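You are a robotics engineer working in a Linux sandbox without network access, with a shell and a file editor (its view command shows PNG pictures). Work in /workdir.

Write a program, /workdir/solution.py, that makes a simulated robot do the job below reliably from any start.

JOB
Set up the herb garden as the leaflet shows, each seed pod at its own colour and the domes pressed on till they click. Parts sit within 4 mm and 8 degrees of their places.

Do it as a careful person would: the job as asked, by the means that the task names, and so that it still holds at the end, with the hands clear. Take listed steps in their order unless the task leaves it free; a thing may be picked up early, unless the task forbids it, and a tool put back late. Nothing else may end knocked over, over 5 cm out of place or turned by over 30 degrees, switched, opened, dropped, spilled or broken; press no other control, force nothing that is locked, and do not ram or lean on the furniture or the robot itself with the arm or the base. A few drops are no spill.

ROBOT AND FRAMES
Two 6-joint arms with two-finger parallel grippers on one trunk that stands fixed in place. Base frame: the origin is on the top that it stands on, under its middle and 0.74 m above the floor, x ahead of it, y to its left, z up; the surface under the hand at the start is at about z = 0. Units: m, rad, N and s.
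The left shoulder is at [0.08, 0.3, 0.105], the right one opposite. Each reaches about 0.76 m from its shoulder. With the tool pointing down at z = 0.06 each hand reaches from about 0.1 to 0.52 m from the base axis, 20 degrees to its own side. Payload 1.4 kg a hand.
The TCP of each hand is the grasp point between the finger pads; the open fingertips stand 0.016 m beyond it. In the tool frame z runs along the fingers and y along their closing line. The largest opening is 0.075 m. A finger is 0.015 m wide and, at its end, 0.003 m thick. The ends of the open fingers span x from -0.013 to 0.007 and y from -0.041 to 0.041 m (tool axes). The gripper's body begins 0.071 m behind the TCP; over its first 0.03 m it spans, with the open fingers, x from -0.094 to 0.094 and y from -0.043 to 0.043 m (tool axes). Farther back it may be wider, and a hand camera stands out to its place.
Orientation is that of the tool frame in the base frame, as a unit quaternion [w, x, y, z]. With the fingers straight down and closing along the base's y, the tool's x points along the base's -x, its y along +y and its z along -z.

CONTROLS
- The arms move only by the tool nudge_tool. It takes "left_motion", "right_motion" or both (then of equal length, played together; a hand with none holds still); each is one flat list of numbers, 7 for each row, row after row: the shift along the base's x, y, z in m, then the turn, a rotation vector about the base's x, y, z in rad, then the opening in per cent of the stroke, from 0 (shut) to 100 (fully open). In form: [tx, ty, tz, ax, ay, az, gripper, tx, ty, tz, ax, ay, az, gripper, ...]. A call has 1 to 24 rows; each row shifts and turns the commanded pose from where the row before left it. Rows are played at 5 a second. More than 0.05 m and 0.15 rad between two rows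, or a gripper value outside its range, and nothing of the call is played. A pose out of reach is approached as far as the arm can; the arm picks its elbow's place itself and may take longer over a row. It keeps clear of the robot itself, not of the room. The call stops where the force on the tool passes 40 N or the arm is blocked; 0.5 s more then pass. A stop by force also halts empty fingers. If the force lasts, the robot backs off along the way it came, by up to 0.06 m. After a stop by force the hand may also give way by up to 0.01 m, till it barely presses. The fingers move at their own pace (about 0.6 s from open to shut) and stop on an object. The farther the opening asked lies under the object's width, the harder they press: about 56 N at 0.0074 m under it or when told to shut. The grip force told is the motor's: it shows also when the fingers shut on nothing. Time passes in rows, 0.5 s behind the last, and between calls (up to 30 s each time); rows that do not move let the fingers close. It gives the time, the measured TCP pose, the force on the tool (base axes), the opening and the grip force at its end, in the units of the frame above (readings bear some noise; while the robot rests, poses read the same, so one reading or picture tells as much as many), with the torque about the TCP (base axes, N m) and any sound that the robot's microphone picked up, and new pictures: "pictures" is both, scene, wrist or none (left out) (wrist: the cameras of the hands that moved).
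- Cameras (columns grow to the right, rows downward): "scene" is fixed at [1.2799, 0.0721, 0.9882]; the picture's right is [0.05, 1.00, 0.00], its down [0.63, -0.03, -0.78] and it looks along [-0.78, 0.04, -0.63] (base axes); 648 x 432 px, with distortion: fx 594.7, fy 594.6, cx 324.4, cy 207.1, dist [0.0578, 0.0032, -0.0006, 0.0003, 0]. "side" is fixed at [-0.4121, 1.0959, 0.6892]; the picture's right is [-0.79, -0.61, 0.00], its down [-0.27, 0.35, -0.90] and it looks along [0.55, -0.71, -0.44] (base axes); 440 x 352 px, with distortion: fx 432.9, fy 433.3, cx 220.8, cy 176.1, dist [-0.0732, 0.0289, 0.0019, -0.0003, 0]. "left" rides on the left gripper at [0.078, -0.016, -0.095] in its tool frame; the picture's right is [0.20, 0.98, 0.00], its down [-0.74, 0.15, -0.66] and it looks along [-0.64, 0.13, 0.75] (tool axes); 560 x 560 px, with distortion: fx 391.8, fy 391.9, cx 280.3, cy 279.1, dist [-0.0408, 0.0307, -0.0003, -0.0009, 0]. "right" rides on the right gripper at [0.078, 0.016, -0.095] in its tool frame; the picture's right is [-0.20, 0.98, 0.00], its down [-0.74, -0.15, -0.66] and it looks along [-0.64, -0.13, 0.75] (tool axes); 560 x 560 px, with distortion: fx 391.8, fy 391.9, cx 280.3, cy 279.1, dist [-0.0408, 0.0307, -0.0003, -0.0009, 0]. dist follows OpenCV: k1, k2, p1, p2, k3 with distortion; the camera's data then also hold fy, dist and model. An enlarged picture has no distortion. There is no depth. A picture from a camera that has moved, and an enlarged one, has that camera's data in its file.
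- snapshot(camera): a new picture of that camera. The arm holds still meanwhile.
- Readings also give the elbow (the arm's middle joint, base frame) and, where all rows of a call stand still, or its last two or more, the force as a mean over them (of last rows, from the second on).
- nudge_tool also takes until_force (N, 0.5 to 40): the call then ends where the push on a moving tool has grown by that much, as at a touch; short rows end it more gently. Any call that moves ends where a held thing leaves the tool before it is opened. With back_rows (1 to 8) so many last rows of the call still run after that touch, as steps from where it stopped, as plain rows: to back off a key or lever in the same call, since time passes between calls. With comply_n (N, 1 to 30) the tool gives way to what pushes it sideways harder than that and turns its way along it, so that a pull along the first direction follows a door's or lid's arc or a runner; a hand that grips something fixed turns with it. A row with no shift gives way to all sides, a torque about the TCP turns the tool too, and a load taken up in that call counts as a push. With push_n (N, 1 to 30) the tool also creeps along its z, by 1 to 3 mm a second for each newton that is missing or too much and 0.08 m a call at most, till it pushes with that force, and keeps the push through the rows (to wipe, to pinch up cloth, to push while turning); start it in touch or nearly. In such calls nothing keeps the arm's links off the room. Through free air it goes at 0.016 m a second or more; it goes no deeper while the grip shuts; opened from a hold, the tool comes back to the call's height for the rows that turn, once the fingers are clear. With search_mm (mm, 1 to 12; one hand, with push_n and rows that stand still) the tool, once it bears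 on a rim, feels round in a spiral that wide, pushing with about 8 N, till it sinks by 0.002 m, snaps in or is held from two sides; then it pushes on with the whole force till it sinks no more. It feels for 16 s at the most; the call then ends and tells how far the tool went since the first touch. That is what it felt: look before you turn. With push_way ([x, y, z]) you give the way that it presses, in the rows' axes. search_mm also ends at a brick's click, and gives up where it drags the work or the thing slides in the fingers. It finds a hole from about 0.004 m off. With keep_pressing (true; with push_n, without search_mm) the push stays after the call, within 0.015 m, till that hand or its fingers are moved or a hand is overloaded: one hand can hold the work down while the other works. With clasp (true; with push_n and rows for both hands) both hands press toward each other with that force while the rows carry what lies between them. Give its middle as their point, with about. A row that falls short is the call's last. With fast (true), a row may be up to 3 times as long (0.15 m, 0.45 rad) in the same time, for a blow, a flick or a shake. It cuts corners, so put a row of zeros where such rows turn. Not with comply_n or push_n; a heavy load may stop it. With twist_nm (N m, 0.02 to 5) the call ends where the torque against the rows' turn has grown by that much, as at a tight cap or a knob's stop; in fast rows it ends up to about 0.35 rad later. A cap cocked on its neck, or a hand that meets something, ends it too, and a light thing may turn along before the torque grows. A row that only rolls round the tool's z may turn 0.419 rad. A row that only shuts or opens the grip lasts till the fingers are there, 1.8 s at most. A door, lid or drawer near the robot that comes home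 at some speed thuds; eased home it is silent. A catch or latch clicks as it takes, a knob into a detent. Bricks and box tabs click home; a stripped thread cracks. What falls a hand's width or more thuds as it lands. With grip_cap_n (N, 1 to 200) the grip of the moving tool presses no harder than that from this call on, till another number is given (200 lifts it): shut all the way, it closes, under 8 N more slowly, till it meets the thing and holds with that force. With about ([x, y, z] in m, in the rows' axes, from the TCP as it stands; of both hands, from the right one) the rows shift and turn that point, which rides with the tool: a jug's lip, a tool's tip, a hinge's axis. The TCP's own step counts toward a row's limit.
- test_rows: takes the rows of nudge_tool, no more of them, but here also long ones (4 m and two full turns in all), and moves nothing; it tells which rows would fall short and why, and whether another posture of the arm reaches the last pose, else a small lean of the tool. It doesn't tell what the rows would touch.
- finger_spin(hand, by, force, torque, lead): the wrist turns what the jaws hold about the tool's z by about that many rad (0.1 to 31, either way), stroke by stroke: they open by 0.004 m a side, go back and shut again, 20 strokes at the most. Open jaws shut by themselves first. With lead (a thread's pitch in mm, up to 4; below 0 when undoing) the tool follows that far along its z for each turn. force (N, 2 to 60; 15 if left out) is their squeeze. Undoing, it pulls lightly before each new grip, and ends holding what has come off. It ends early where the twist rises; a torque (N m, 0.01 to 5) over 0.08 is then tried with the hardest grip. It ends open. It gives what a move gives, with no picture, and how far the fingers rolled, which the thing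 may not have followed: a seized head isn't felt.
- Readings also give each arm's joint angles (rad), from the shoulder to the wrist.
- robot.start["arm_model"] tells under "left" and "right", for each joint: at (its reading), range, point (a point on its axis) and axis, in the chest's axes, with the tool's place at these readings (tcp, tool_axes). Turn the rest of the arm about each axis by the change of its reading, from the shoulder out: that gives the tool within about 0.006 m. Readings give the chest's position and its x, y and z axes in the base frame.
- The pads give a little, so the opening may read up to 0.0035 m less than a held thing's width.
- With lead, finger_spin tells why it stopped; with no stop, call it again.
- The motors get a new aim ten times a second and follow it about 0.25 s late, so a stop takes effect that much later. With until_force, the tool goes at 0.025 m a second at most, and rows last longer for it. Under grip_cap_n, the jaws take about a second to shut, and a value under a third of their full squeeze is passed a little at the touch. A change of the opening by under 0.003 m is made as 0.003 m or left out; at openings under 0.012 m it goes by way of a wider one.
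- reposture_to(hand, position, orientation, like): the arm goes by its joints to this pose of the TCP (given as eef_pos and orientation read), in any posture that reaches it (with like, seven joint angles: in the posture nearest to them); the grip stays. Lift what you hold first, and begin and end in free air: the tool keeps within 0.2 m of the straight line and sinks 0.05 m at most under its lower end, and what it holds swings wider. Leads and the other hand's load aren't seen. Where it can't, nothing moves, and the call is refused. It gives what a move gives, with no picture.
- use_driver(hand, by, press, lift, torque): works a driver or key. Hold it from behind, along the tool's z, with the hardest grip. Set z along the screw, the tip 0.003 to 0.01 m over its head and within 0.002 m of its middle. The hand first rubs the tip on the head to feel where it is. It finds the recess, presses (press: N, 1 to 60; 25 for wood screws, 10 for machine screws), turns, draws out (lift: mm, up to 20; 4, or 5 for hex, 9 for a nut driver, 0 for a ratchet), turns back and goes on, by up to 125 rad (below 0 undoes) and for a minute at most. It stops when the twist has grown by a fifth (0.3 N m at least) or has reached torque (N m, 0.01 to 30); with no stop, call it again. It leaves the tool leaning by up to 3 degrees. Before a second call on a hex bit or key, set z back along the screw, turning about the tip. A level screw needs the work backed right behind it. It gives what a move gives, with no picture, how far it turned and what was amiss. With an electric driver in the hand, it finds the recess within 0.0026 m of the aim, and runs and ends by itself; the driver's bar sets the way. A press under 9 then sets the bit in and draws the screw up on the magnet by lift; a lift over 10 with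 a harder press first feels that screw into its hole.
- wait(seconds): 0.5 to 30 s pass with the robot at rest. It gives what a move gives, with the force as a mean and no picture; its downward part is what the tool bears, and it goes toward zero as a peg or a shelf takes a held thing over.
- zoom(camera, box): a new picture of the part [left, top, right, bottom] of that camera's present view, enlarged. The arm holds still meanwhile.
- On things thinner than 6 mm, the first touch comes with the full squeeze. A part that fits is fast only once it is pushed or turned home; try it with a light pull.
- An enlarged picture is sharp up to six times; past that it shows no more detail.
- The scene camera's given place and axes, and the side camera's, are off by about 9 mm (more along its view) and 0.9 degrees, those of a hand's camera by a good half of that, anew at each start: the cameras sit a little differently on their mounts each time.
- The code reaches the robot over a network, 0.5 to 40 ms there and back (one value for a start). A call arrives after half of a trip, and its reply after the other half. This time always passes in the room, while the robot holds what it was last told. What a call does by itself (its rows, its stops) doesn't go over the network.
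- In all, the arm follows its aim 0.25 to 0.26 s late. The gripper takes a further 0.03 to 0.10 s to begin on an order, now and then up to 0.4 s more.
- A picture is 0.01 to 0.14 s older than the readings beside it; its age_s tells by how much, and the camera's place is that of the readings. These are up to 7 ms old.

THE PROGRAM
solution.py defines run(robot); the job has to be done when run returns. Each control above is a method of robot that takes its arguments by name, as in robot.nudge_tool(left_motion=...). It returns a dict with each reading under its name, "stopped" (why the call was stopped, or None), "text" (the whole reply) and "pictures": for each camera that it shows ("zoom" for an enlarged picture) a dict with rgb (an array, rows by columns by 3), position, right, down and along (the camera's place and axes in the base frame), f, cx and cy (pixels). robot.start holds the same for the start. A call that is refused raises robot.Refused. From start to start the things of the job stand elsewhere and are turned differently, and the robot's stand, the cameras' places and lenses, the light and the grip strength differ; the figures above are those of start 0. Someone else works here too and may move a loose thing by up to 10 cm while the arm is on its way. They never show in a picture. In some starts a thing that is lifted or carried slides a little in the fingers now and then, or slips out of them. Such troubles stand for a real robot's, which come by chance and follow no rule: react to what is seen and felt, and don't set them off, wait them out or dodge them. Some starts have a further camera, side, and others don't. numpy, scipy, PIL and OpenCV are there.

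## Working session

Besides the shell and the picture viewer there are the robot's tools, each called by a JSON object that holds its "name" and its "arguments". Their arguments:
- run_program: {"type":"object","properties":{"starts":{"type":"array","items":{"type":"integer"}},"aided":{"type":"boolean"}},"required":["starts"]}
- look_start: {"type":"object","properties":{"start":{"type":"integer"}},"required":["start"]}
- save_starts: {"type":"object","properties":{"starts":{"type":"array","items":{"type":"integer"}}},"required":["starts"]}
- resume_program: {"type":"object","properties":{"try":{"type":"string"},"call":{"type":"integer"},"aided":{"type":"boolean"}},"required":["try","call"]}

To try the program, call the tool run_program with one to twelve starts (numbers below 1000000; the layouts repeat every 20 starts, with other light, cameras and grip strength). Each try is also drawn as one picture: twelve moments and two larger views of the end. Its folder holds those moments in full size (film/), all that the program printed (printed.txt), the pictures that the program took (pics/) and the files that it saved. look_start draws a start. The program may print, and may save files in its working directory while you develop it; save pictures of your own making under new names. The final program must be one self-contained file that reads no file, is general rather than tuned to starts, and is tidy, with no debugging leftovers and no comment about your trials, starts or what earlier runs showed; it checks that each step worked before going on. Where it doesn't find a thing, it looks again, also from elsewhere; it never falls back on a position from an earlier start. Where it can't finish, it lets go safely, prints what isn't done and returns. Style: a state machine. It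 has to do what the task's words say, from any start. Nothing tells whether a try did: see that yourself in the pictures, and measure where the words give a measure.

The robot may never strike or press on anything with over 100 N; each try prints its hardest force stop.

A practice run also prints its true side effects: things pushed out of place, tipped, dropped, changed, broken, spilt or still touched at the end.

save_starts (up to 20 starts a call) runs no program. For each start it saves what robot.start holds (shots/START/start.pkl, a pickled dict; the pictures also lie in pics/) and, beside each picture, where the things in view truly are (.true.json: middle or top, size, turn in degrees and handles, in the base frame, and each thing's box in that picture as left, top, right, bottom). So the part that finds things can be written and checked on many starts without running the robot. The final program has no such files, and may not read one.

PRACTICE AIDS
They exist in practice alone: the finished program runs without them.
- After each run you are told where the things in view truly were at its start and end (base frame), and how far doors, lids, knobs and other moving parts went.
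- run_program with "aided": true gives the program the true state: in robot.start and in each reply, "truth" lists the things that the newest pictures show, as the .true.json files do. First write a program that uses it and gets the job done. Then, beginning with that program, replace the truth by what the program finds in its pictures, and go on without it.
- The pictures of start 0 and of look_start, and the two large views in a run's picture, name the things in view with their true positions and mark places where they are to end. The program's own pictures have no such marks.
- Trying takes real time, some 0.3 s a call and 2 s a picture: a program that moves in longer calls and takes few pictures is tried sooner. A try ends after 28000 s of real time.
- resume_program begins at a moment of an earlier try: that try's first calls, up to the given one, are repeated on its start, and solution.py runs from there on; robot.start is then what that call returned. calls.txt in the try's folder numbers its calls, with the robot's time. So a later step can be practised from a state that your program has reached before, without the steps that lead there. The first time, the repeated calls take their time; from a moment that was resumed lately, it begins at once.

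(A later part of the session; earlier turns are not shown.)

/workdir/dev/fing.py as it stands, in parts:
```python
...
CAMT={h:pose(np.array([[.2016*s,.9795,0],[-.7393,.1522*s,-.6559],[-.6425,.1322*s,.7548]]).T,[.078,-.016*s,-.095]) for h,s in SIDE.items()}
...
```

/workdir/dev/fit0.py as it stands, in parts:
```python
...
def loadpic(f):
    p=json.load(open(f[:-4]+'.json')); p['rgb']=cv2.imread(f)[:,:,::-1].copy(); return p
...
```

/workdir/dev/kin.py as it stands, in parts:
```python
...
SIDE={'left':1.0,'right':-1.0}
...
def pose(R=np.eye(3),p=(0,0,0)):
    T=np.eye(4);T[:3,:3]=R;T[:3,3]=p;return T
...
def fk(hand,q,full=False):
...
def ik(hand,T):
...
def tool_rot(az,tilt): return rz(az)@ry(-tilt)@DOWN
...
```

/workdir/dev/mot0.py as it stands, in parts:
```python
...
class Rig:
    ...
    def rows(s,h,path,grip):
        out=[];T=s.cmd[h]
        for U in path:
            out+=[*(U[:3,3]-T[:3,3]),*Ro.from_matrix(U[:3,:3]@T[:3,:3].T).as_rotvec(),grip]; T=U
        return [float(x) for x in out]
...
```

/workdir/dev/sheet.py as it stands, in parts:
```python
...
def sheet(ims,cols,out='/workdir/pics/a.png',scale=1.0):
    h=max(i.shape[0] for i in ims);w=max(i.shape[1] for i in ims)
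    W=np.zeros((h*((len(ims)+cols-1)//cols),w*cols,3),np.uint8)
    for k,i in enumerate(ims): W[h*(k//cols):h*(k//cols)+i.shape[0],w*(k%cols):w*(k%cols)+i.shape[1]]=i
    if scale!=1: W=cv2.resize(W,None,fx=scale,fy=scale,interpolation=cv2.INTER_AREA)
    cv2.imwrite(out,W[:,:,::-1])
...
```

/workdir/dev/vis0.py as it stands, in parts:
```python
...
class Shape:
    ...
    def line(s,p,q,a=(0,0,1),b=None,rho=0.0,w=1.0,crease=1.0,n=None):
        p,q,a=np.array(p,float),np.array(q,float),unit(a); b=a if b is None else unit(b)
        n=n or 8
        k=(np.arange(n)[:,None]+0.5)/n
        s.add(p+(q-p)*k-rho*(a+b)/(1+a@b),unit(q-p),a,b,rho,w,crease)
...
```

```bash
cd /workdir && cat > dev/t.py <<'E'
import pickle,numpy as np,cv2
from kin import *
np.set_printoptions(precision=2,suppress=True,linewidth=200)
im=np.full((4*260,6*260,3),255,np.uint8); cols=[(255,0,0),(0,160,0),(0,0,255),(0,0,0)]
for r,(s,h) in enumerate((s,h) for s in(2,5) for h in SIDE):
    D=[d[h] for d in pickle.load(open(f'runs/007_start{s}/ctl.pkl','rb'))]
    for k in range(4):
        S=D[40*k:40*k+40]; q0=S[0]['qc']; c=np.degrees([d['qc']-q0 for d in S]); q=np.degrees([d['q']-q0 for d in S])
        if r==0: print('creep',q[:3].T.round(2).tolist())
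        for j in range(6):
            P=np.column_stack([j*260+130+c[:,j]*55,r*260+130-q[:,j]*55]).astype(np.int32); cv2.polylines(im,[P[:28]],False,cols[k],1,cv2.LINE_AA)
            for p in P[28:]: cv2.circle(im,tuple(p),2,cols[k],-1)
            cv2.line(im,(j*260+10,r*260+250),(j*260+250,r*260+10),(200,200,200))
cv2.imwrite('pics/a.png',im)
D=[d['left'] for d in pickle.load(open(f'runs/007_start5/ctl.pkl','rb'))][40:80]
for d in D: print(np.degrees(d['qc']-D[0]['qc'])[0].round(2),np.degrees(d['q']-D[0]['qc']),d['F'],d['M'])
E
python3 dev/t.py
```

```text
creep [[0.29, 0.29, 0.29], [0.57, 0.57, 0.46], [-0.29, -0.29, -0.29], [0.32, 0.32, 0.32], [0.13, 0.13, 0.13], [0.4, 0.4, 0.4]]
creep [[-0.23, -0.23, -0.12], [-0.46, -0.46, -0.46], [0.35, 0.35, 0.35], [0.62, 0.62, 0.62], [-0.34, -0.34, -0.34], [-0.38, -0.38, -0.38]]
creep [[0.77, 0.77, 0.65], [-0.12, -0.12, -0.24], [0.44, 0.44, 0.49], [-0.95, -0.95, -0.95], [0.53, 0.53, 0.53], [0.76, 0.76, 0.76]]
creep [[0.39, 0.39, 0.39], [-1.01, -1.01, -1.01], [1.02, 1.02, 1.02], [0.08, -0.03, -0.03], [-0.41, -0.36, -0.36], [-0.59, -0.59, -0.59]]
0.0 [-0.41 -0.75  0.86  0.22 -0.63 -0.55] [-9.4, 6.1, -7.1] [0.01, 0.0, -0.12]
0.0 [-0.41 -0.69  0.58  0.22 -0.63 -0.55] [-5.3, 2.5, -3.2] [-0.01, 0.02, -0.1]
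0.0 [-0.29 -0.58  0.58  0.22 -0.63 -0.55] [-3.3, 1.7, -1.9] [0.0, 0.05, -0.07]
0.2 [-0.12 -0.58  0.58  0.11 -0.63 -0.38] [-1.1, 2.3, -1.2] [0.01, 0.03, -0.07]
0.4 [ 0.11 -0.18  0.06  0.51 -0.23 -0.15] [-6.8, 3.5, -5.6] [0.01, 0.04, -0.14]
0.6 [ 0.17 -0.18  0.06  0.51 -0.23 -0.09] [-4.4, 3.2, -3.6] [-0.03, 0.01, -0.1]
0.8 [ 0.51  0.05 -0.05  0.51  0.06  0.14] [-5.5, 2.4, -4.0] [-0.04, -0.01, -0.1]
1.0 [ 0.8   0.11 -0.17  0.51  0.46  0.43] [-3.9, 2.2, -3.6] [-0.01, 0.01, -0.03]
1.2 [ 0.91  0.11 -0.17  0.51  0.57  0.54] [-2.2, 1.5, -0.9] [-0.03, 0.02, -0.08]
1.4 [ 1.08  0.45 -0.34  1.02  0.8   1.11] [-7.4, 4.4, -7.0] [-0.04, -0.09, -0.13]
1.6 [ 1.2   0.62 -0.57  1.02  0.86  1.23] [-4.4, 3.3, -3.3] [-0.01, 0.05, -0.12]
1.8 [ 1.71  1.25 -1.14  1.48  1.61  1.46] [-7.0, 3.1, -5.0] [-0.06, -0.04, -0.1]
2.0 [ 1.89  1.14 -1.14  1.48  1.66  1.63] [-1.2, 2.2, -0.7] [0.04, -0.01, -0.1]
1.8 [ 1.77  1.25 -1.26  1.6   1.66  1.63] [-5.3, 2.9, -3.0] [-0.06, -0.05, -0.03]
1.6 [ 1.6   1.25 -1.26  1.6   1.61  1.51] [-1.4, 0.0, -1.3] [-0.01, -0.01, 0.04]
1.4 [ 1.6   1.14 -1.26  1.6   1.61  1.51] [-2.0, 0.0, -2.1] [-0.01, -0.04, 0.01]
1.2 [ 1.49  1.25 -1.26  1.6   1.61  1.51] [-4.7, 1.0, -3.6] [0.0, -0.02, 0.06]
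1.0 [ 1.37  1.14 -1.26  1.42  1.38  1.51] [0.8, -2.2, 1.2] [0.01, 0.01, 0.03]
0.8 [ 1.08  1.14 -0.57  0.62  1.26  1.06] [4.7, -2.9, 3.8] [0.03, 0.05, 0.07]
0.6 [ 0.97  1.14 -0.57  0.62  1.2   1.06] [1.9, -2.2, 1.7] [0.02, 0.0, 0.05]
0.4 [ 0.91  1.14 -0.57  0.62  1.2   0.94] [-0.8, -1.0, -0.7] [-0.02, -0.04, 0.09]
0.2 [ 0.57  0.85 -0.17 -0.01  0.69  0.66] [6.0, -3.5, 4.2] [0.03, 0.05, 0.1]
0.0 [ 0.51  0.74 -0.05 -0.01  0.69  0.54] [5.6, -3.1, 3.5] [0.05, -0.01, 0.07]
-0.2 [ 0.28  0.74 -0.05 -0.01  0.57  0.31] [2.5, -2.5, 0.5] [0.02, -0.04, 0.11]
-0.4 [-0.12  0.34  0.23 -0.3   0.06  0.03] [-0.6, -1.0, -1.9] [0.0, -0.06, 0.1]
-0.6 [-0.23  0.34  0.23 -0.3   0.   -0.09] [5.0, -2.9, 1.9] [0.02, 0.02, 0.11]
-0.8 [-0.52 -0.06  0.58 -0.58 -0.4  -0.38] [6.4, -3.1, 4.1] [0.01, 0.02, 0.06]
-1.0 [-0.63 -0.06  0.58 -0.58 -0.4  -0.43] [5.1, -2.2, 2.0] [0.07, 0.03, 0.08]
0.0 [-0.23  0.05  0.58 -0.3  -0.23 -0.26] [-1.5, 2.1, -1.9] [0.01, -0.03, -0.04]
0.5 [0.4  0.05 0.06 0.28 0.29 0.14] [-9.5, 5.6, -7.7] [-0.1, -0.07, -0.12]
1.0 [0.8  0.05 0.06 0.28 0.46 0.54] [-5.4, 3.0, -3.9] [0.01, 0.0, -0.1]
-1.0 [-0.63 -0.18  0.75 -0.7  -0.8  -0.78] [1.9, -2.1, 1.2] [-0.02, 0.04, 0.09]
1.0 [ 0.8  -0.06  0.18  0.28  0.8   0.43] [-7.5, 3.8, -5.2] [-0.03, -0.03, -0.08]
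-0.5 [ 0.11 -0.18  0.75 -0.58  0.06 -0.09] [8.7, -4.0, 5.7] [0.0, 0.08, 0.12]
0.5 [ 0.4  -0.06  0.75 -0.3   0.4   0.31] [-6.1, 4.3, -5.6] [-0.08, -0.06, -0.13]
-0.3 [ 0.11 -0.18  0.75 -0.52  0.   -0.09] [1.0, -2.1, 1.2] [0.03, 0.02, 0.08]
0.3 [ 0.28 -0.18  0.63 -0.41  0.17  0.03] [-1.5, -0.3, -1.5] [-0.01, -0.02, -0.07]
2.0 [ 1.89  1.25 -1.31  1.6   1.89  1.63] [-3.8, 2.3, -2.9] [-0.09, -0.04, -0.12]
-2.0 [-1.84 -1.1   1.95 -1.9  -1.72 -1.58] [8.5, -3.8, 3.9] [0.07, 0.07, 0.13]
0.0 [-0.23 -0.98  1.15 -0.58 -0.11 -0.43] [-6.6, 3.2, -4.2] [-0.08, -0.06, -0.09]
```

View /workdir/pics/a.png

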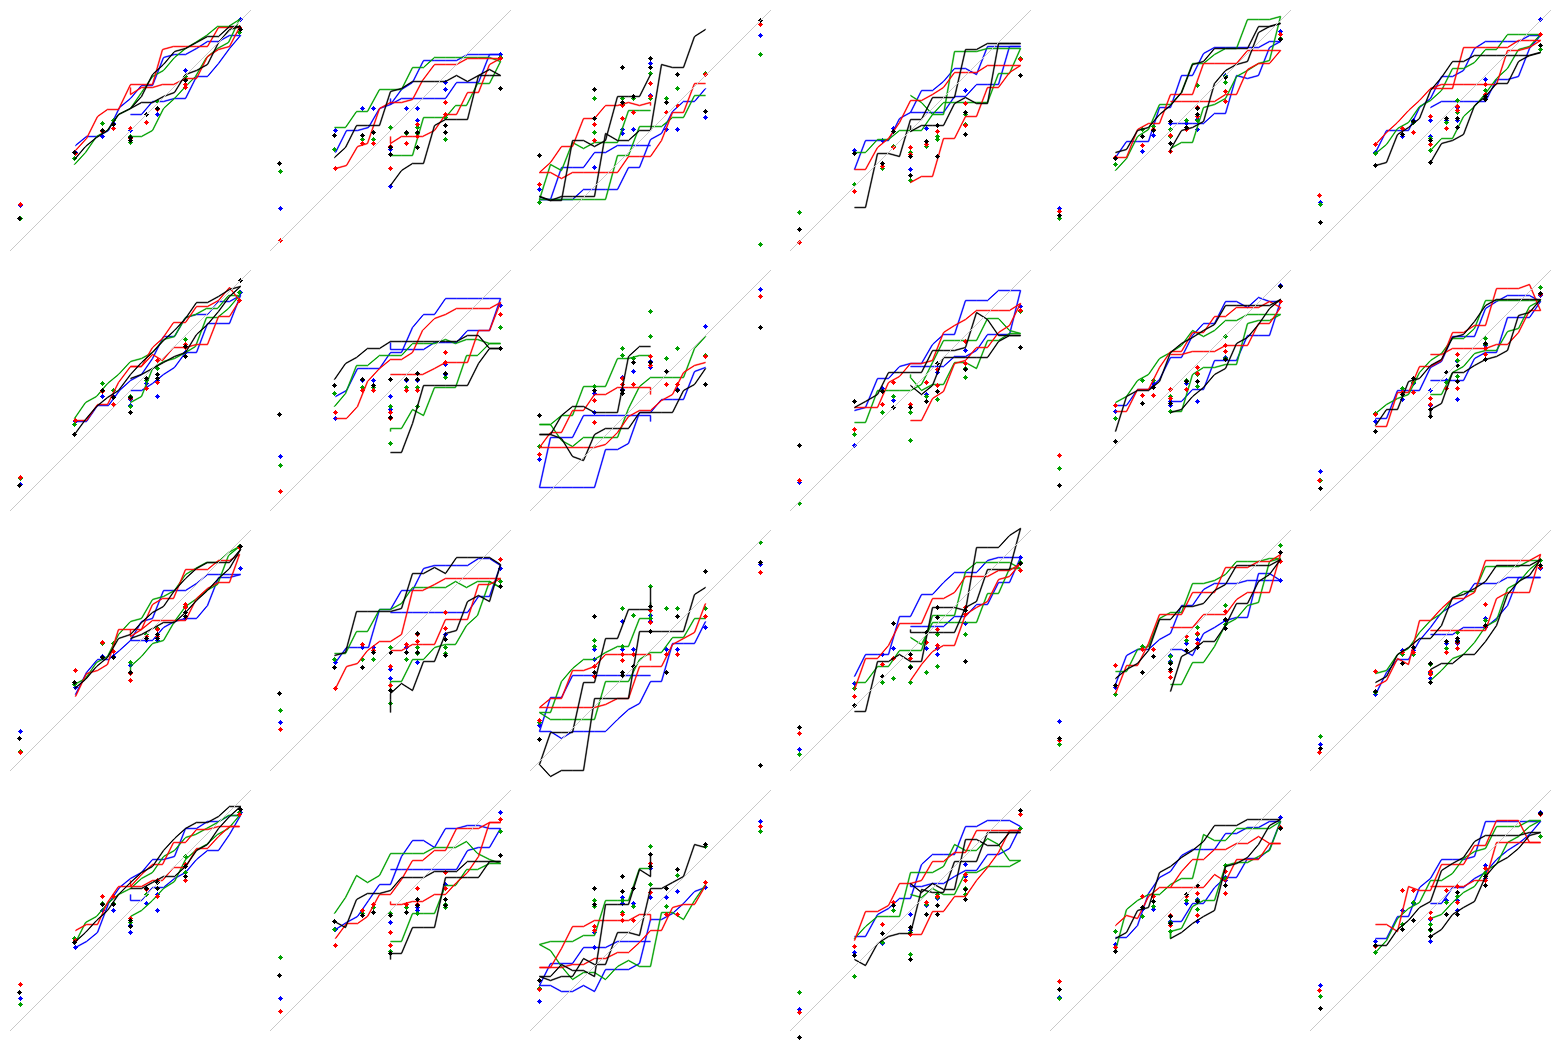

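```bash
cd /workdir && cat > dev/e4.py <<'E'
def run(robot):
    g=Rig(robot); D=[]
    def seq(L):
        kw={}
        for h in SIDE:
            P=[fk(h,q[h]) for q in L]; kw[h+'_motion']=g.rows(h,P,100.); g.cmd[h]=P[-1]
        g.last=robot.nudge_tool(**kw)
    def rec(qs,tag):
        D.append({h:dict(tag=tag,qc=qs[h].copy(),q=np.delete(g.last[h+'_joint angles'],2),p=g.last[h+'_eef_pos'],F=g.last[h+'_wrist_force'],M=g.last[h+'_wrist_torque'],t=g.last['time']) for h in SIDE})
    for r,z,tilt,az,roll in((.45,.21,35,-.3,.2),):
        qs={h:ik(h,pose(tool_rot((az+roll)*s,np.radians(tilt)),[.06+r*np.cos(az),s*(.3+r*np.sin(az)),z])) for h,s in SIDE.items()}
        q0={h:ik(h,g.cmd[h]) for h in SIDE}; seq([{h:q0[h]+(qs[h]-q0[h])*k/20 for h in SIDE} for k in range(1,21)]); rec(qs,'go')
        at=lambda a:{h:qs[h]+np.radians(a)*np.array([1,1,-1,1,1,1]) for h in SIDE}
        for tag,pat in(('fast',[-1.2,-2.4,-2.4,-1,0,0]),('slow',[-1.2,-2.4,-2.4,-1.8,-1.2,-.8,-.4,0,0]),('dither',[1.3,-1.2,1.1,-1,.9,-.8,.7,-.6,.5,-.4,.3,-.2,0]),('dither2',[1.1,1.1,-1,-1,.9,.9,-.8,-.8,.7,.7,-.6,-.6,.5,.5,-.4,-.4,.3,.3,0])):
            for a in [0,0,0,0,0,.1,.2,.3,.4,.5,.6,.7,.8,.9,1]:
                seq([at(a+x) for x in pat]); rec(at(a),tag)
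            seq([at(0)])
        for a in np.arange(0,3,.1): seq([at(a+.6),at(a),at(a)]); rec(at(a),'kick')
    pickle.dump(D,open('ctl.pkl','wb'))
E
cat dev/kin.py dev/mot0.py dev/e4.py > solution.py
```

```text
(no output)
```

{"name": "run_program", "arguments": {"starts": [5]}}

```text
start 5: the program ran to its end; ended at 215 s after 95 calls; force stops 0; side effects: none; picture: runs/008_start5/film.png
truly, at the start (base frame, m): herb garden tank middle [0.32, 0.162, 0.053], turned -82.0 degrees; water pump middle [0.463, -0.06, 0.043], turned -90.0 degrees; growing deck middle [0.335, 0.398, 0.03], turned 3.0 degrees; water gauge middle [0.463, -0.15, 0.039], turned -90.0 degrees; net pot middle [0.385, -0.042, 0.033], turned -90.0 degrees; basil seed pod middle [0.309, -0.166, 0.036], turned -90.0 degrees; net pot middle [0.385, -0.104, 0.033], turned -90.0 degrees; thyme seed pod middle [0.309, -0.042, 0.036], turned -90.0 degrees; net pot middle [0.385, -0.166, 0.033], turned -90.0 degrees; dill seed pod middle [0.309, -0.228, 0.036], turned -90.0 degrees; net pot middle [0.385, -0.228, 0.033], turned -90.0 degrees; chive seed pod middle [0.309, -0.104, 0.036], turned -90.0 degrees; lamp post middle [0.463, -0.228, 0.077], turned -90.0 degrees; grow lamp middle [0.327, 0.532, 0.033], turned -177.0 degrees; pod dome middle [0.235, -0.042, 0.037], turned -90.0 degrees; pod dome middle [0.235, -0.104, 0.037], turned -90.0 degrees
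truly, at the end (base frame, m): herb garden tank middle [0.32, 0.162, 0.053], turned -82.0 degrees; water pump middle [0.463, -0.06, 0.043], turned -90.0 degrees; growing deck middle [0.335, 0.398, 0.03], turned 3.0 degrees; water gauge middle [0.463, -0.15, 0.039], turned -90.0 degrees; net pot middle [0.385, -0.042, 0.033], turned -90.0 degrees; basil seed pod middle [0.309, -0.166, 0.036], turned -90.0 degrees; net pot middle [0.385, -0.104, 0.033], turned -90.0 degrees; thyme seed pod middle [0.309, -0.042, 0.036], turned -90.0 degrees; net pot middle [0.385, -0.166, 0.033], turned -90.0 degrees; dill seed pod middle [0.309, -0.228, 0.036], turned -90.0 degrees; net pot middle [0.385, -0.228, 0.033], turned -90.0 degrees; chive seed pod middle [0.309, -0.104, 0.036], turned -90.0 degrees; lamp post middle [0.463, -0.228, 0.077], turned -90.0 degrees; grow lamp middle [0.327, 0.532, 0.033], turned -177.0 degrees; pod dome middle [0.235, -0.104, 0.037], turned -90.0 degrees; pod dome middle [0.235, -0.166, 0.037], turned -90.0 degrees
```

```bash
cd /workdir && cat > dev/t.py <<'E'
import pickle,numpy as np,cv2,glob
from kin import *
np.set_printoptions(precision=2,suppress=True,linewidth=200)
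for h in SIDE:
    D=[d[h] for d in pickle.load(open(sorted(glob.glob('runs/*/ctl.pkl'))[-1],'rb'))]
    for tag in('fast','slow','dither','dither2','kick'):
        E=np.degrees([d['q']-d['qc'] for d in D if d['tag']==tag]); P=np.array([d['p']-fk(h,d['qc'])[:3,3] for d in D if d['tag']==tag])*1e3
        print(h,tag,'mean',E.mean(0),'std',E.std(0),'same',E[:5].std(0),'mm',P.std(0))
        if h=='left' and tag in('fast','dither','kick'): print(E.T[:4])
E
python3 dev/t.py
```

```text
left fast mean [-0.28 -0.91  0.63 -0.29 -0.38 -0.41] std [0.08 0.18 0.33 0.24 0.16 0.12] same [0.03 0.23 0.46 0.32 0.11 0.06] mm [0.3  0.43 0.78]
[[-0.23 -0.23 -0.23 -0.29 -0.29 -0.39 -0.32 -0.3  -0.4  -0.22 -0.43 -0.3  -0.23 -0.22 -0.09]
 [-1.1  -0.58 -0.58 -0.87 -1.1  -0.97 -0.78 -1.05 -0.86 -0.68 -1.06 -1.05 -1.15 -0.85 -0.95]
 [ 1.03  0.23 -0.05  0.58  1.15  0.56  0.38  0.88  0.58  0.45  0.66  1.05  1.03  0.44  0.43]
 [-0.7  -0.12  0.11 -0.18 -0.7  -0.28  0.02 -0.48 -0.29 -0.11 -0.32 -0.59 -0.41 -0.11 -0.21]]
left slow mean [-0.31 -1.14  1.23 -0.66 -0.56 -0.39] std [0.1  0.24 0.36 0.29 0.17 0.08] same [0.07 0.2  0.26 0.19 0.17 0.11] mm [0.34 0.42 0.7 ]
left dither mean [-0.13 -0.22  0.4   0.06 -0.17 -0.24] std [0.07 0.12 0.2  0.18 0.07 0.08] same [0.09 0.06 0.07 0.16 0.09 0.05] mm [0.55 0.45 0.81]
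[[-0.12 -0.   -0.   -0.23 -0.12 -0.1  -0.2  -0.19 -0.23 -0.1  -0.09 -0.19 -0.12 -0.1  -0.2 ]
 [-0.35 -0.29 -0.29 -0.18 -0.29 -0.28 -0.26 -0.36 -0.35 -0.05 -0.15  0.04 -0.29 -0.05 -0.09]
 [ 0.63  0.63  0.46  0.63  0.63  0.33  0.55  0.48  0.23  0.16  0.37 -0.04  0.46  0.27  0.26]
 [ 0.11 -0.3  -0.12 -0.3  -0.01  0.29 -0.09 -0.02  0.11  0.12  0.19  0.21  0.28  0.18  0.19]]
left dither2 mean [-0.32  0.04 -0.33  0.52 -0.23 -0.3 ] std [0.08 0.11 0.18 0.16 0.13 0.09] same [0.07 0.06 0.17 0.15 0.13 0.05] mm [0.71 0.44 0.92]
left kick mean [-0.43 -0.17 -0.24  0.53 -0.2  -0.31] std [0.12 0.4  0.27 0.27 0.16 0.12] same [0.07 0.14 0.14 0.14 0.11 0.14] mm [0.54 0.8  2.64]
[[-0.12 -0.22 -0.32 -0.19 -0.29 -0.39 -0.43 -0.3  -0.52 -0.39 -0.49 -0.53 -0.4  -0.5  -0.49 -0.53 -0.52 -0.62 -0.43 -0.53 -0.51 -0.5  -0.49 -0.53 -0.63 -0.5  -0.6  -0.3  -0.4  -0.38]
 [ 0.74  0.64  0.54  0.44  0.34  0.24  0.14  0.15  0.05  0.01 -0.09 -0.19 -0.29 -0.05 -0.15 -0.25 -0.35 -0.45 -0.49 -0.59 -0.46 -0.56 -0.49 -0.59 -0.46 -0.56 -0.66 -0.7  -0.4  -0.5 ]
 [-0.63 -0.53 -0.43 -0.33 -0.23 -0.13 -0.14 -0.21 -0.23 -0.76 -0.66 -0.56 -0.46 -0.76 -0.66 -0.22 -0.12 -0.13 -0.03  0.07 -0.06 -0.02 -0.15 -0.05 -0.12 -0.02  0.08  0.18  0.05  0.04]
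 [ 1.02  0.92  0.82  0.72  0.62  0.58  0.31  0.49  0.62  0.98  0.88  0.78  0.62  0.98  0.71  0.32  0.22  0.53  0.43  0.33  0.63  0.53  0.48  0.21  0.4   0.3   0.2   0.21  0.11  0.01]]
right fast mean [-0.32 -0.9   0.66 -0.34 -0.54 -0.41] std [0.09 0.27 0.36 0.22 0.17 0.07] same [0.03 0.23 0.26 0.13 0.14 0.06] mm [0.59 0.43 0.61]
right slow mean [-0.27 -0.87  0.94 -0.5  -0.48 -0.37] std [0.11 0.25 0.45 0.34 0.17 0.11] same [0.1  0.23 0.28 0.27 0.2  0.06] mm [0.38 0.44 0.8 ]
right dither mean [-0.17 -0.16  0.37  0.07 -0.23 -0.23] std [0.07 0.12 0.28 0.19 0.08 0.1 ] same [0.09 0.1  0.18 0.13 0.   0.11] mm [0.6  0.55 0.79]
right dither2 mean [-0.31  0.12 -0.38  0.47 -0.14 -0.25] std [0.09 0.13 0.21 0.21 0.17 0.12] same [0.06 0.06 0.16 0.12 0.15 0.09] mm [0.84 0.51 1.08]
right kick mean [-0.44 -0.11 -0.27  0.49 -0.29 -0.25] std [0.14 0.36 0.18 0.21 0.16 0.12] same [0.14 0.14 0.05 0.08 0.07 0.08] mm [0.52 0.88 1.94]
```

```bash
cd /workdir && cat > dev/t.py <<'E'
import pickle,numpy as np,cv2,glob
from vis0 import *
np.set_printoptions(precision=2,suppress=True,linewidth=200)
def jac(h,q):
    T=fk(h,q); return np.array([np.r_[(fk(h,q+e*1e-6)[:3,3]-T[:3,3]),Ro.from_matrix(fk(h,q+e*1e-6)[:3,:3]@T[:3,:3].T).as_rotvec()]/1e-6 for e in np.eye(6)]).T
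for s in(2,5):
  for h in SIDE:
    D=[d[h] for d in pickle.load(open(f'runs/007_start{s}/ctl.pkl','rb'))]
    E=np.array([d['qc']-d['q'] for d in D]).reshape(4,40,6); Tq=np.array([jac(h,d['q']).T@np.r_[d['F'],d['M']] for d in D]).reshape(4,40,6)
    print(s,h,'band',np.degrees((E[:,[8,9,10,11,12,37]].mean(1)-E[:,[23,24,25,26,27,38]].mean(1))/2).tolist().__repr__()[:0],*np.degrees((E[:,[8,9,10,11,12,37]].mean(1)-E[:,[23,24,25,26,27,38]].mean(1))/2))
    print('   centre',*np.degrees((E[:,[8,9,10,11,12,37]].mean(1)+E[:,[23,24,25,26,27,38]].mean(1))/2))
    print('   fric',*((Tq[:,[8,9,10,11,12,37]].mean(1)-Tq[:,[23,24,25,26,27,38]].mean(1))/2))
    E=(E-E.mean(1,keepdims=True)).reshape(-1,6); Tq=(Tq-Tq.mean(1,keepdims=True)).reshape(-1,6)
    print('   K',(E*Tq).sum(0)/(E*E).sum(0),(Tq*Tq).sum(0)/(E*Tq).sum(0),[round(np.corrcoef(E[:,j],Tq[:,j])[0,1],2) for j in range(6)])
D=[d['left'] for d in pickle.load(open(f'runs/008_start5/ctl.pkl','rb'))]
for d in D[1:16]: print(np.degrees(d['qc']-d['q']),jac('left',d['q']).T@np.r_[d['F'],d['M']])
print(jac('left',d['q']))
E
python3 dev/t.py
```

```text
2 left band  [ 0.43  0.58 -0.46  0.44  0.42  0.47] [ 0.28  0.88 -0.61  0.54  0.35  0.44] [ 0.43  0.51 -0.68  0.49  0.45  0.5 ] [ 0.28  0.81 -0.12  0.19  0.28  0.42]
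   centre [-0.16 -0.02 -0.26  0.09 -0.05 -0.14] [-0.14 -0.08 -0.31  0.15 -0.06 -0.15] [-0.26  0.25 -0.52  0.29 -0.01 -0.26] [-0.17  0.18 -0.78  0.36 -0.22  0.04]
   fric [-0.43  0.41  1.38  0.96  0.21 -0.13] [-0.51  0.53  1.37  1.15  0.14 -0.13] [-0.35  0.2   0.76  0.39  0.24 -0.06] [-0.55 -0.02  0.65  0.77  0.17 -0.15]
   K [ -59.82   30.37 -106.76   59.56   18.62  -12.48] [-113.35  159.3  -290.83  393.41   41.05  -20.47] [np.float64(-0.73), np.float64(0.44), np.float64(-0.61), np.float64(0.39), np.float64(0.67), np.float64(-0.78)]
2 right band  [ 0.31  0.63 -0.57  0.53  0.52  0.38] [ 0.38  0.89 -0.57  0.51  0.59  0.4 ] [ 0.36  0.52 -0.65  0.5   0.52  0.42] [ 0.19  1.2  -0.92  0.76  0.38  0.39]
   centre [ 0.05 -0.18 -0.08 -0.04 -0.02 -0.04] [-0.11  0.09 -0.58  0.22 -0.12 -0.05] [ 0.04  0.13 -0.27  0.04 -0.05  0.03] [-0.06 -0.02 -0.22  0.1  -0.04  0.02]
   fric [-0.19  0.57  1.58  0.99  0.07 -0.06] [-0.45  0.51  1.49  1.3   0.12 -0.14] [-0.21  0.3   1.07  0.57  0.15 -0.05] [-0.68  0.91  2.06  1.86  0.19 -0.18]
   K [ -51.51   41.76 -124.99  101.05   11.44  -11.87] [-136.3   120.9  -253.19  297.76   32.48  -26.89] [np.float64(-0.61), np.float64(0.59), np.float64(-0.7), np.float64(0.58), np.float64(0.59), np.float64(-0.66)]
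5 left band  [ 0.42  0.67 -0.64  0.46  0.56  0.42] [ 0.27  0.86 -0.57  0.35  0.48  0.44] [ 0.29  0.5  -0.63  0.48  0.45  0.39] [ 0.29  0.86 -0.12  0.15  0.42  0.42]
   centre [ 0.1  -0.06 -0.11 -0.05  0.03  0.11] [-0.05 -0.   -0.32  0.13 -0.04 -0.04] [ 0.03  0.09 -0.23 -0.03 -0.01  0.05] [-0.03 -0.17 -0.08  0.01 -0.04  0.04]
   fric [-0.34  0.38  1.25  0.85  0.17 -0.13] [-0.46  0.54  1.56  1.35  0.11 -0.17] [-0.28  0.3   1.01  0.51  0.2  -0.07] [-0.95  1.29  2.73  2.44  0.29 -0.26]
   K [ -65.63   44.77 -110.45   73.8    17.32  -15.65] [-132.2   126.58 -311.01  554.32   34.06  -25.66] [np.float64(-0.7), np.float64(0.59), np.float64(-0.6), np.float64(0.36), np.float64(0.71), np.float64(-0.78)]
5 right band  [ 0.36  0.5  -0.51  0.43  0.51  0.4 ] [ 0.34  0.92 -0.75  0.57  0.54  0.35] [ 0.41  0.44 -0.69  0.51  0.59  0.46] [ 0.29  0.8  -0.14  0.08  0.47  0.33]
   centre [-0.02 -0.06 -0.05  0.04  0.01 -0.06] [-0.11 -0.09 -0.21  0.19 -0.02  0.  ] [-0.14  0.06 -0.16 -0.01 -0.04 -0.1 ] [-0.14  0.12 -0.38  0.21 -0.08  0.1 ]
   fric [-0.39  0.44  1.47  1.    0.18 -0.12] [-0.34  0.33  1.1   0.99  0.07 -0.11] [-0.24  0.22  1.06  0.64  0.15 -0.02] [-0.7  -0.1   0.66  0.83  0.22 -0.16]
   K [ -61.     32.32 -109.07   59.22   14.45  -12.63] [-119.15  185.28 -263.6   453.59   31.61  -26.68] [np.float64(-0.72), np.float64(0.42), np.float64(-0.64), np.float64(0.36), np.float64(0.68), np.float64(-0.69)]
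[ 0.23  1.1  -1.03  0.7   0.34  0.38] [-0.42  0.77  2.14  1.82  0.1  -0.13]
[ 0.23  0.58 -0.23  0.12  0.34  0.38] [-0.35 -0.02 -0.1  -0.11  0.1  -0.14]
[ 0.23  0.58  0.05 -0.11  0.4   0.26] [-0.65  0.6   1.89  1.66  0.22 -0.15]
[ 0.29  0.87 -0.58  0.18  0.63  0.38] [-0.02  0.51  1.86  1.67 -0.01 -0.13]
[ 0.29  1.1  -1.15  0.7   0.34  0.26] [-0.54  0.95  1.99  1.52  0.17 -0.16]
[ 0.39  0.97 -0.56  0.28  0.5   0.48] [-0.83  1.43  2.64  1.97  0.24 -0.21]
[ 0.32  0.78 -0.38 -0.02  0.54  0.46] [-1.26  1.73  3.63  2.83  0.36 -0.29]
[ 0.3   1.05 -0.88  0.48  0.24  0.27] [-0.5   0.94  2.05  1.61  0.12 -0.18]
[ 0.4   0.86 -0.58  0.29  0.63  0.37] [-0.21  0.84  1.96  1.59  0.04 -0.13]
[ 0.22  0.68 -0.45  0.11  0.21  0.36] [-0.63  1.96  3.75  2.84  0.17 -0.26]
[ 0.43  1.06 -0.66  0.32  0.6   0.75] [-0.55  1.48  3.1   2.43  0.13 -0.19]
[ 0.3   1.05 -1.05  0.59  0.3   0.45] [-0.24  1.28  2.36  1.76  0.05 -0.12]
[ 0.23  1.15 -1.03  0.41  0.11  0.49] [-0.27  1.05  2.14  1.68  0.02 -0.13]
[ 0.22  0.85 -0.44  0.11  0.33  0.36] [-0.16 -0.12  0.77  0.96  0.03 -0.14]
[ 0.09  0.95 -0.43  0.21  0.2   0.46] [-0.9   1.06  1.83  1.3   0.28 -0.17]
[[-0.14  0.1  -0.13 -0.21  0.05 -0.  ]
 [-0.43 -0.04  0.05  0.08  0.16 -0.04]
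 [ 0.   -0.43 -0.34 -0.1   0.01 -0.  ]
 [-0.    0.34  0.34  0.34  0.78 -0.57]
 [ 0.    0.94  0.94  0.94 -0.28  0.05]
 [-1.    0.    0.    0.    0.56  0.82]]
```

```bash
cd /workdir && cat > dev/t.py <<'E'
from fing import *
v,ms=pickle.load(open('dev/fing.pkl','rb')); print(v.round(2)); A=np.array(list(ms.values()))*[1e3,1e3,1e3,57.3,57.3,57.3]; print(A.mean(0),A.std(0)); print(CAMT['left'])
ims=[]
for run in('003_start11','005_start11'):
    for p in pickle.load(open(f'runs/{run}/log.pkl','rb')):
        if p['tag']=='gripper': ims.append(p['rgb'])
print(len(ims)); 
for f in sorted(glob.glob('runs/002_start13/pics/*zoom.png')): ims.append(loadpic(f)['rgb'])
print(len(ims)); sheet(ims[:12],3,scale=.85)
E
python3 dev/t.py
```

```text
[  5.95  16.86   3.25  -7.41  14.27 -71.98   7.17   6.85   7.51 -11.37   6.97  22.91 -48.88   3.31   2.34]
[-0.3633 -0.0419 -0.0316  0.0125  0.007   0.0421] [3.0837 2.9633 5.3266 0.2337 0.1995 0.2617]
[[ 0.2016 -0.7393 -0.6425  0.078 ]
 [ 0.9795  0.1522  0.1322 -0.016 ]
 [ 0.     -0.6559  0.7548 -0.095 ]
 [ 0.      0.      0.      1.    ]]
4
11
```

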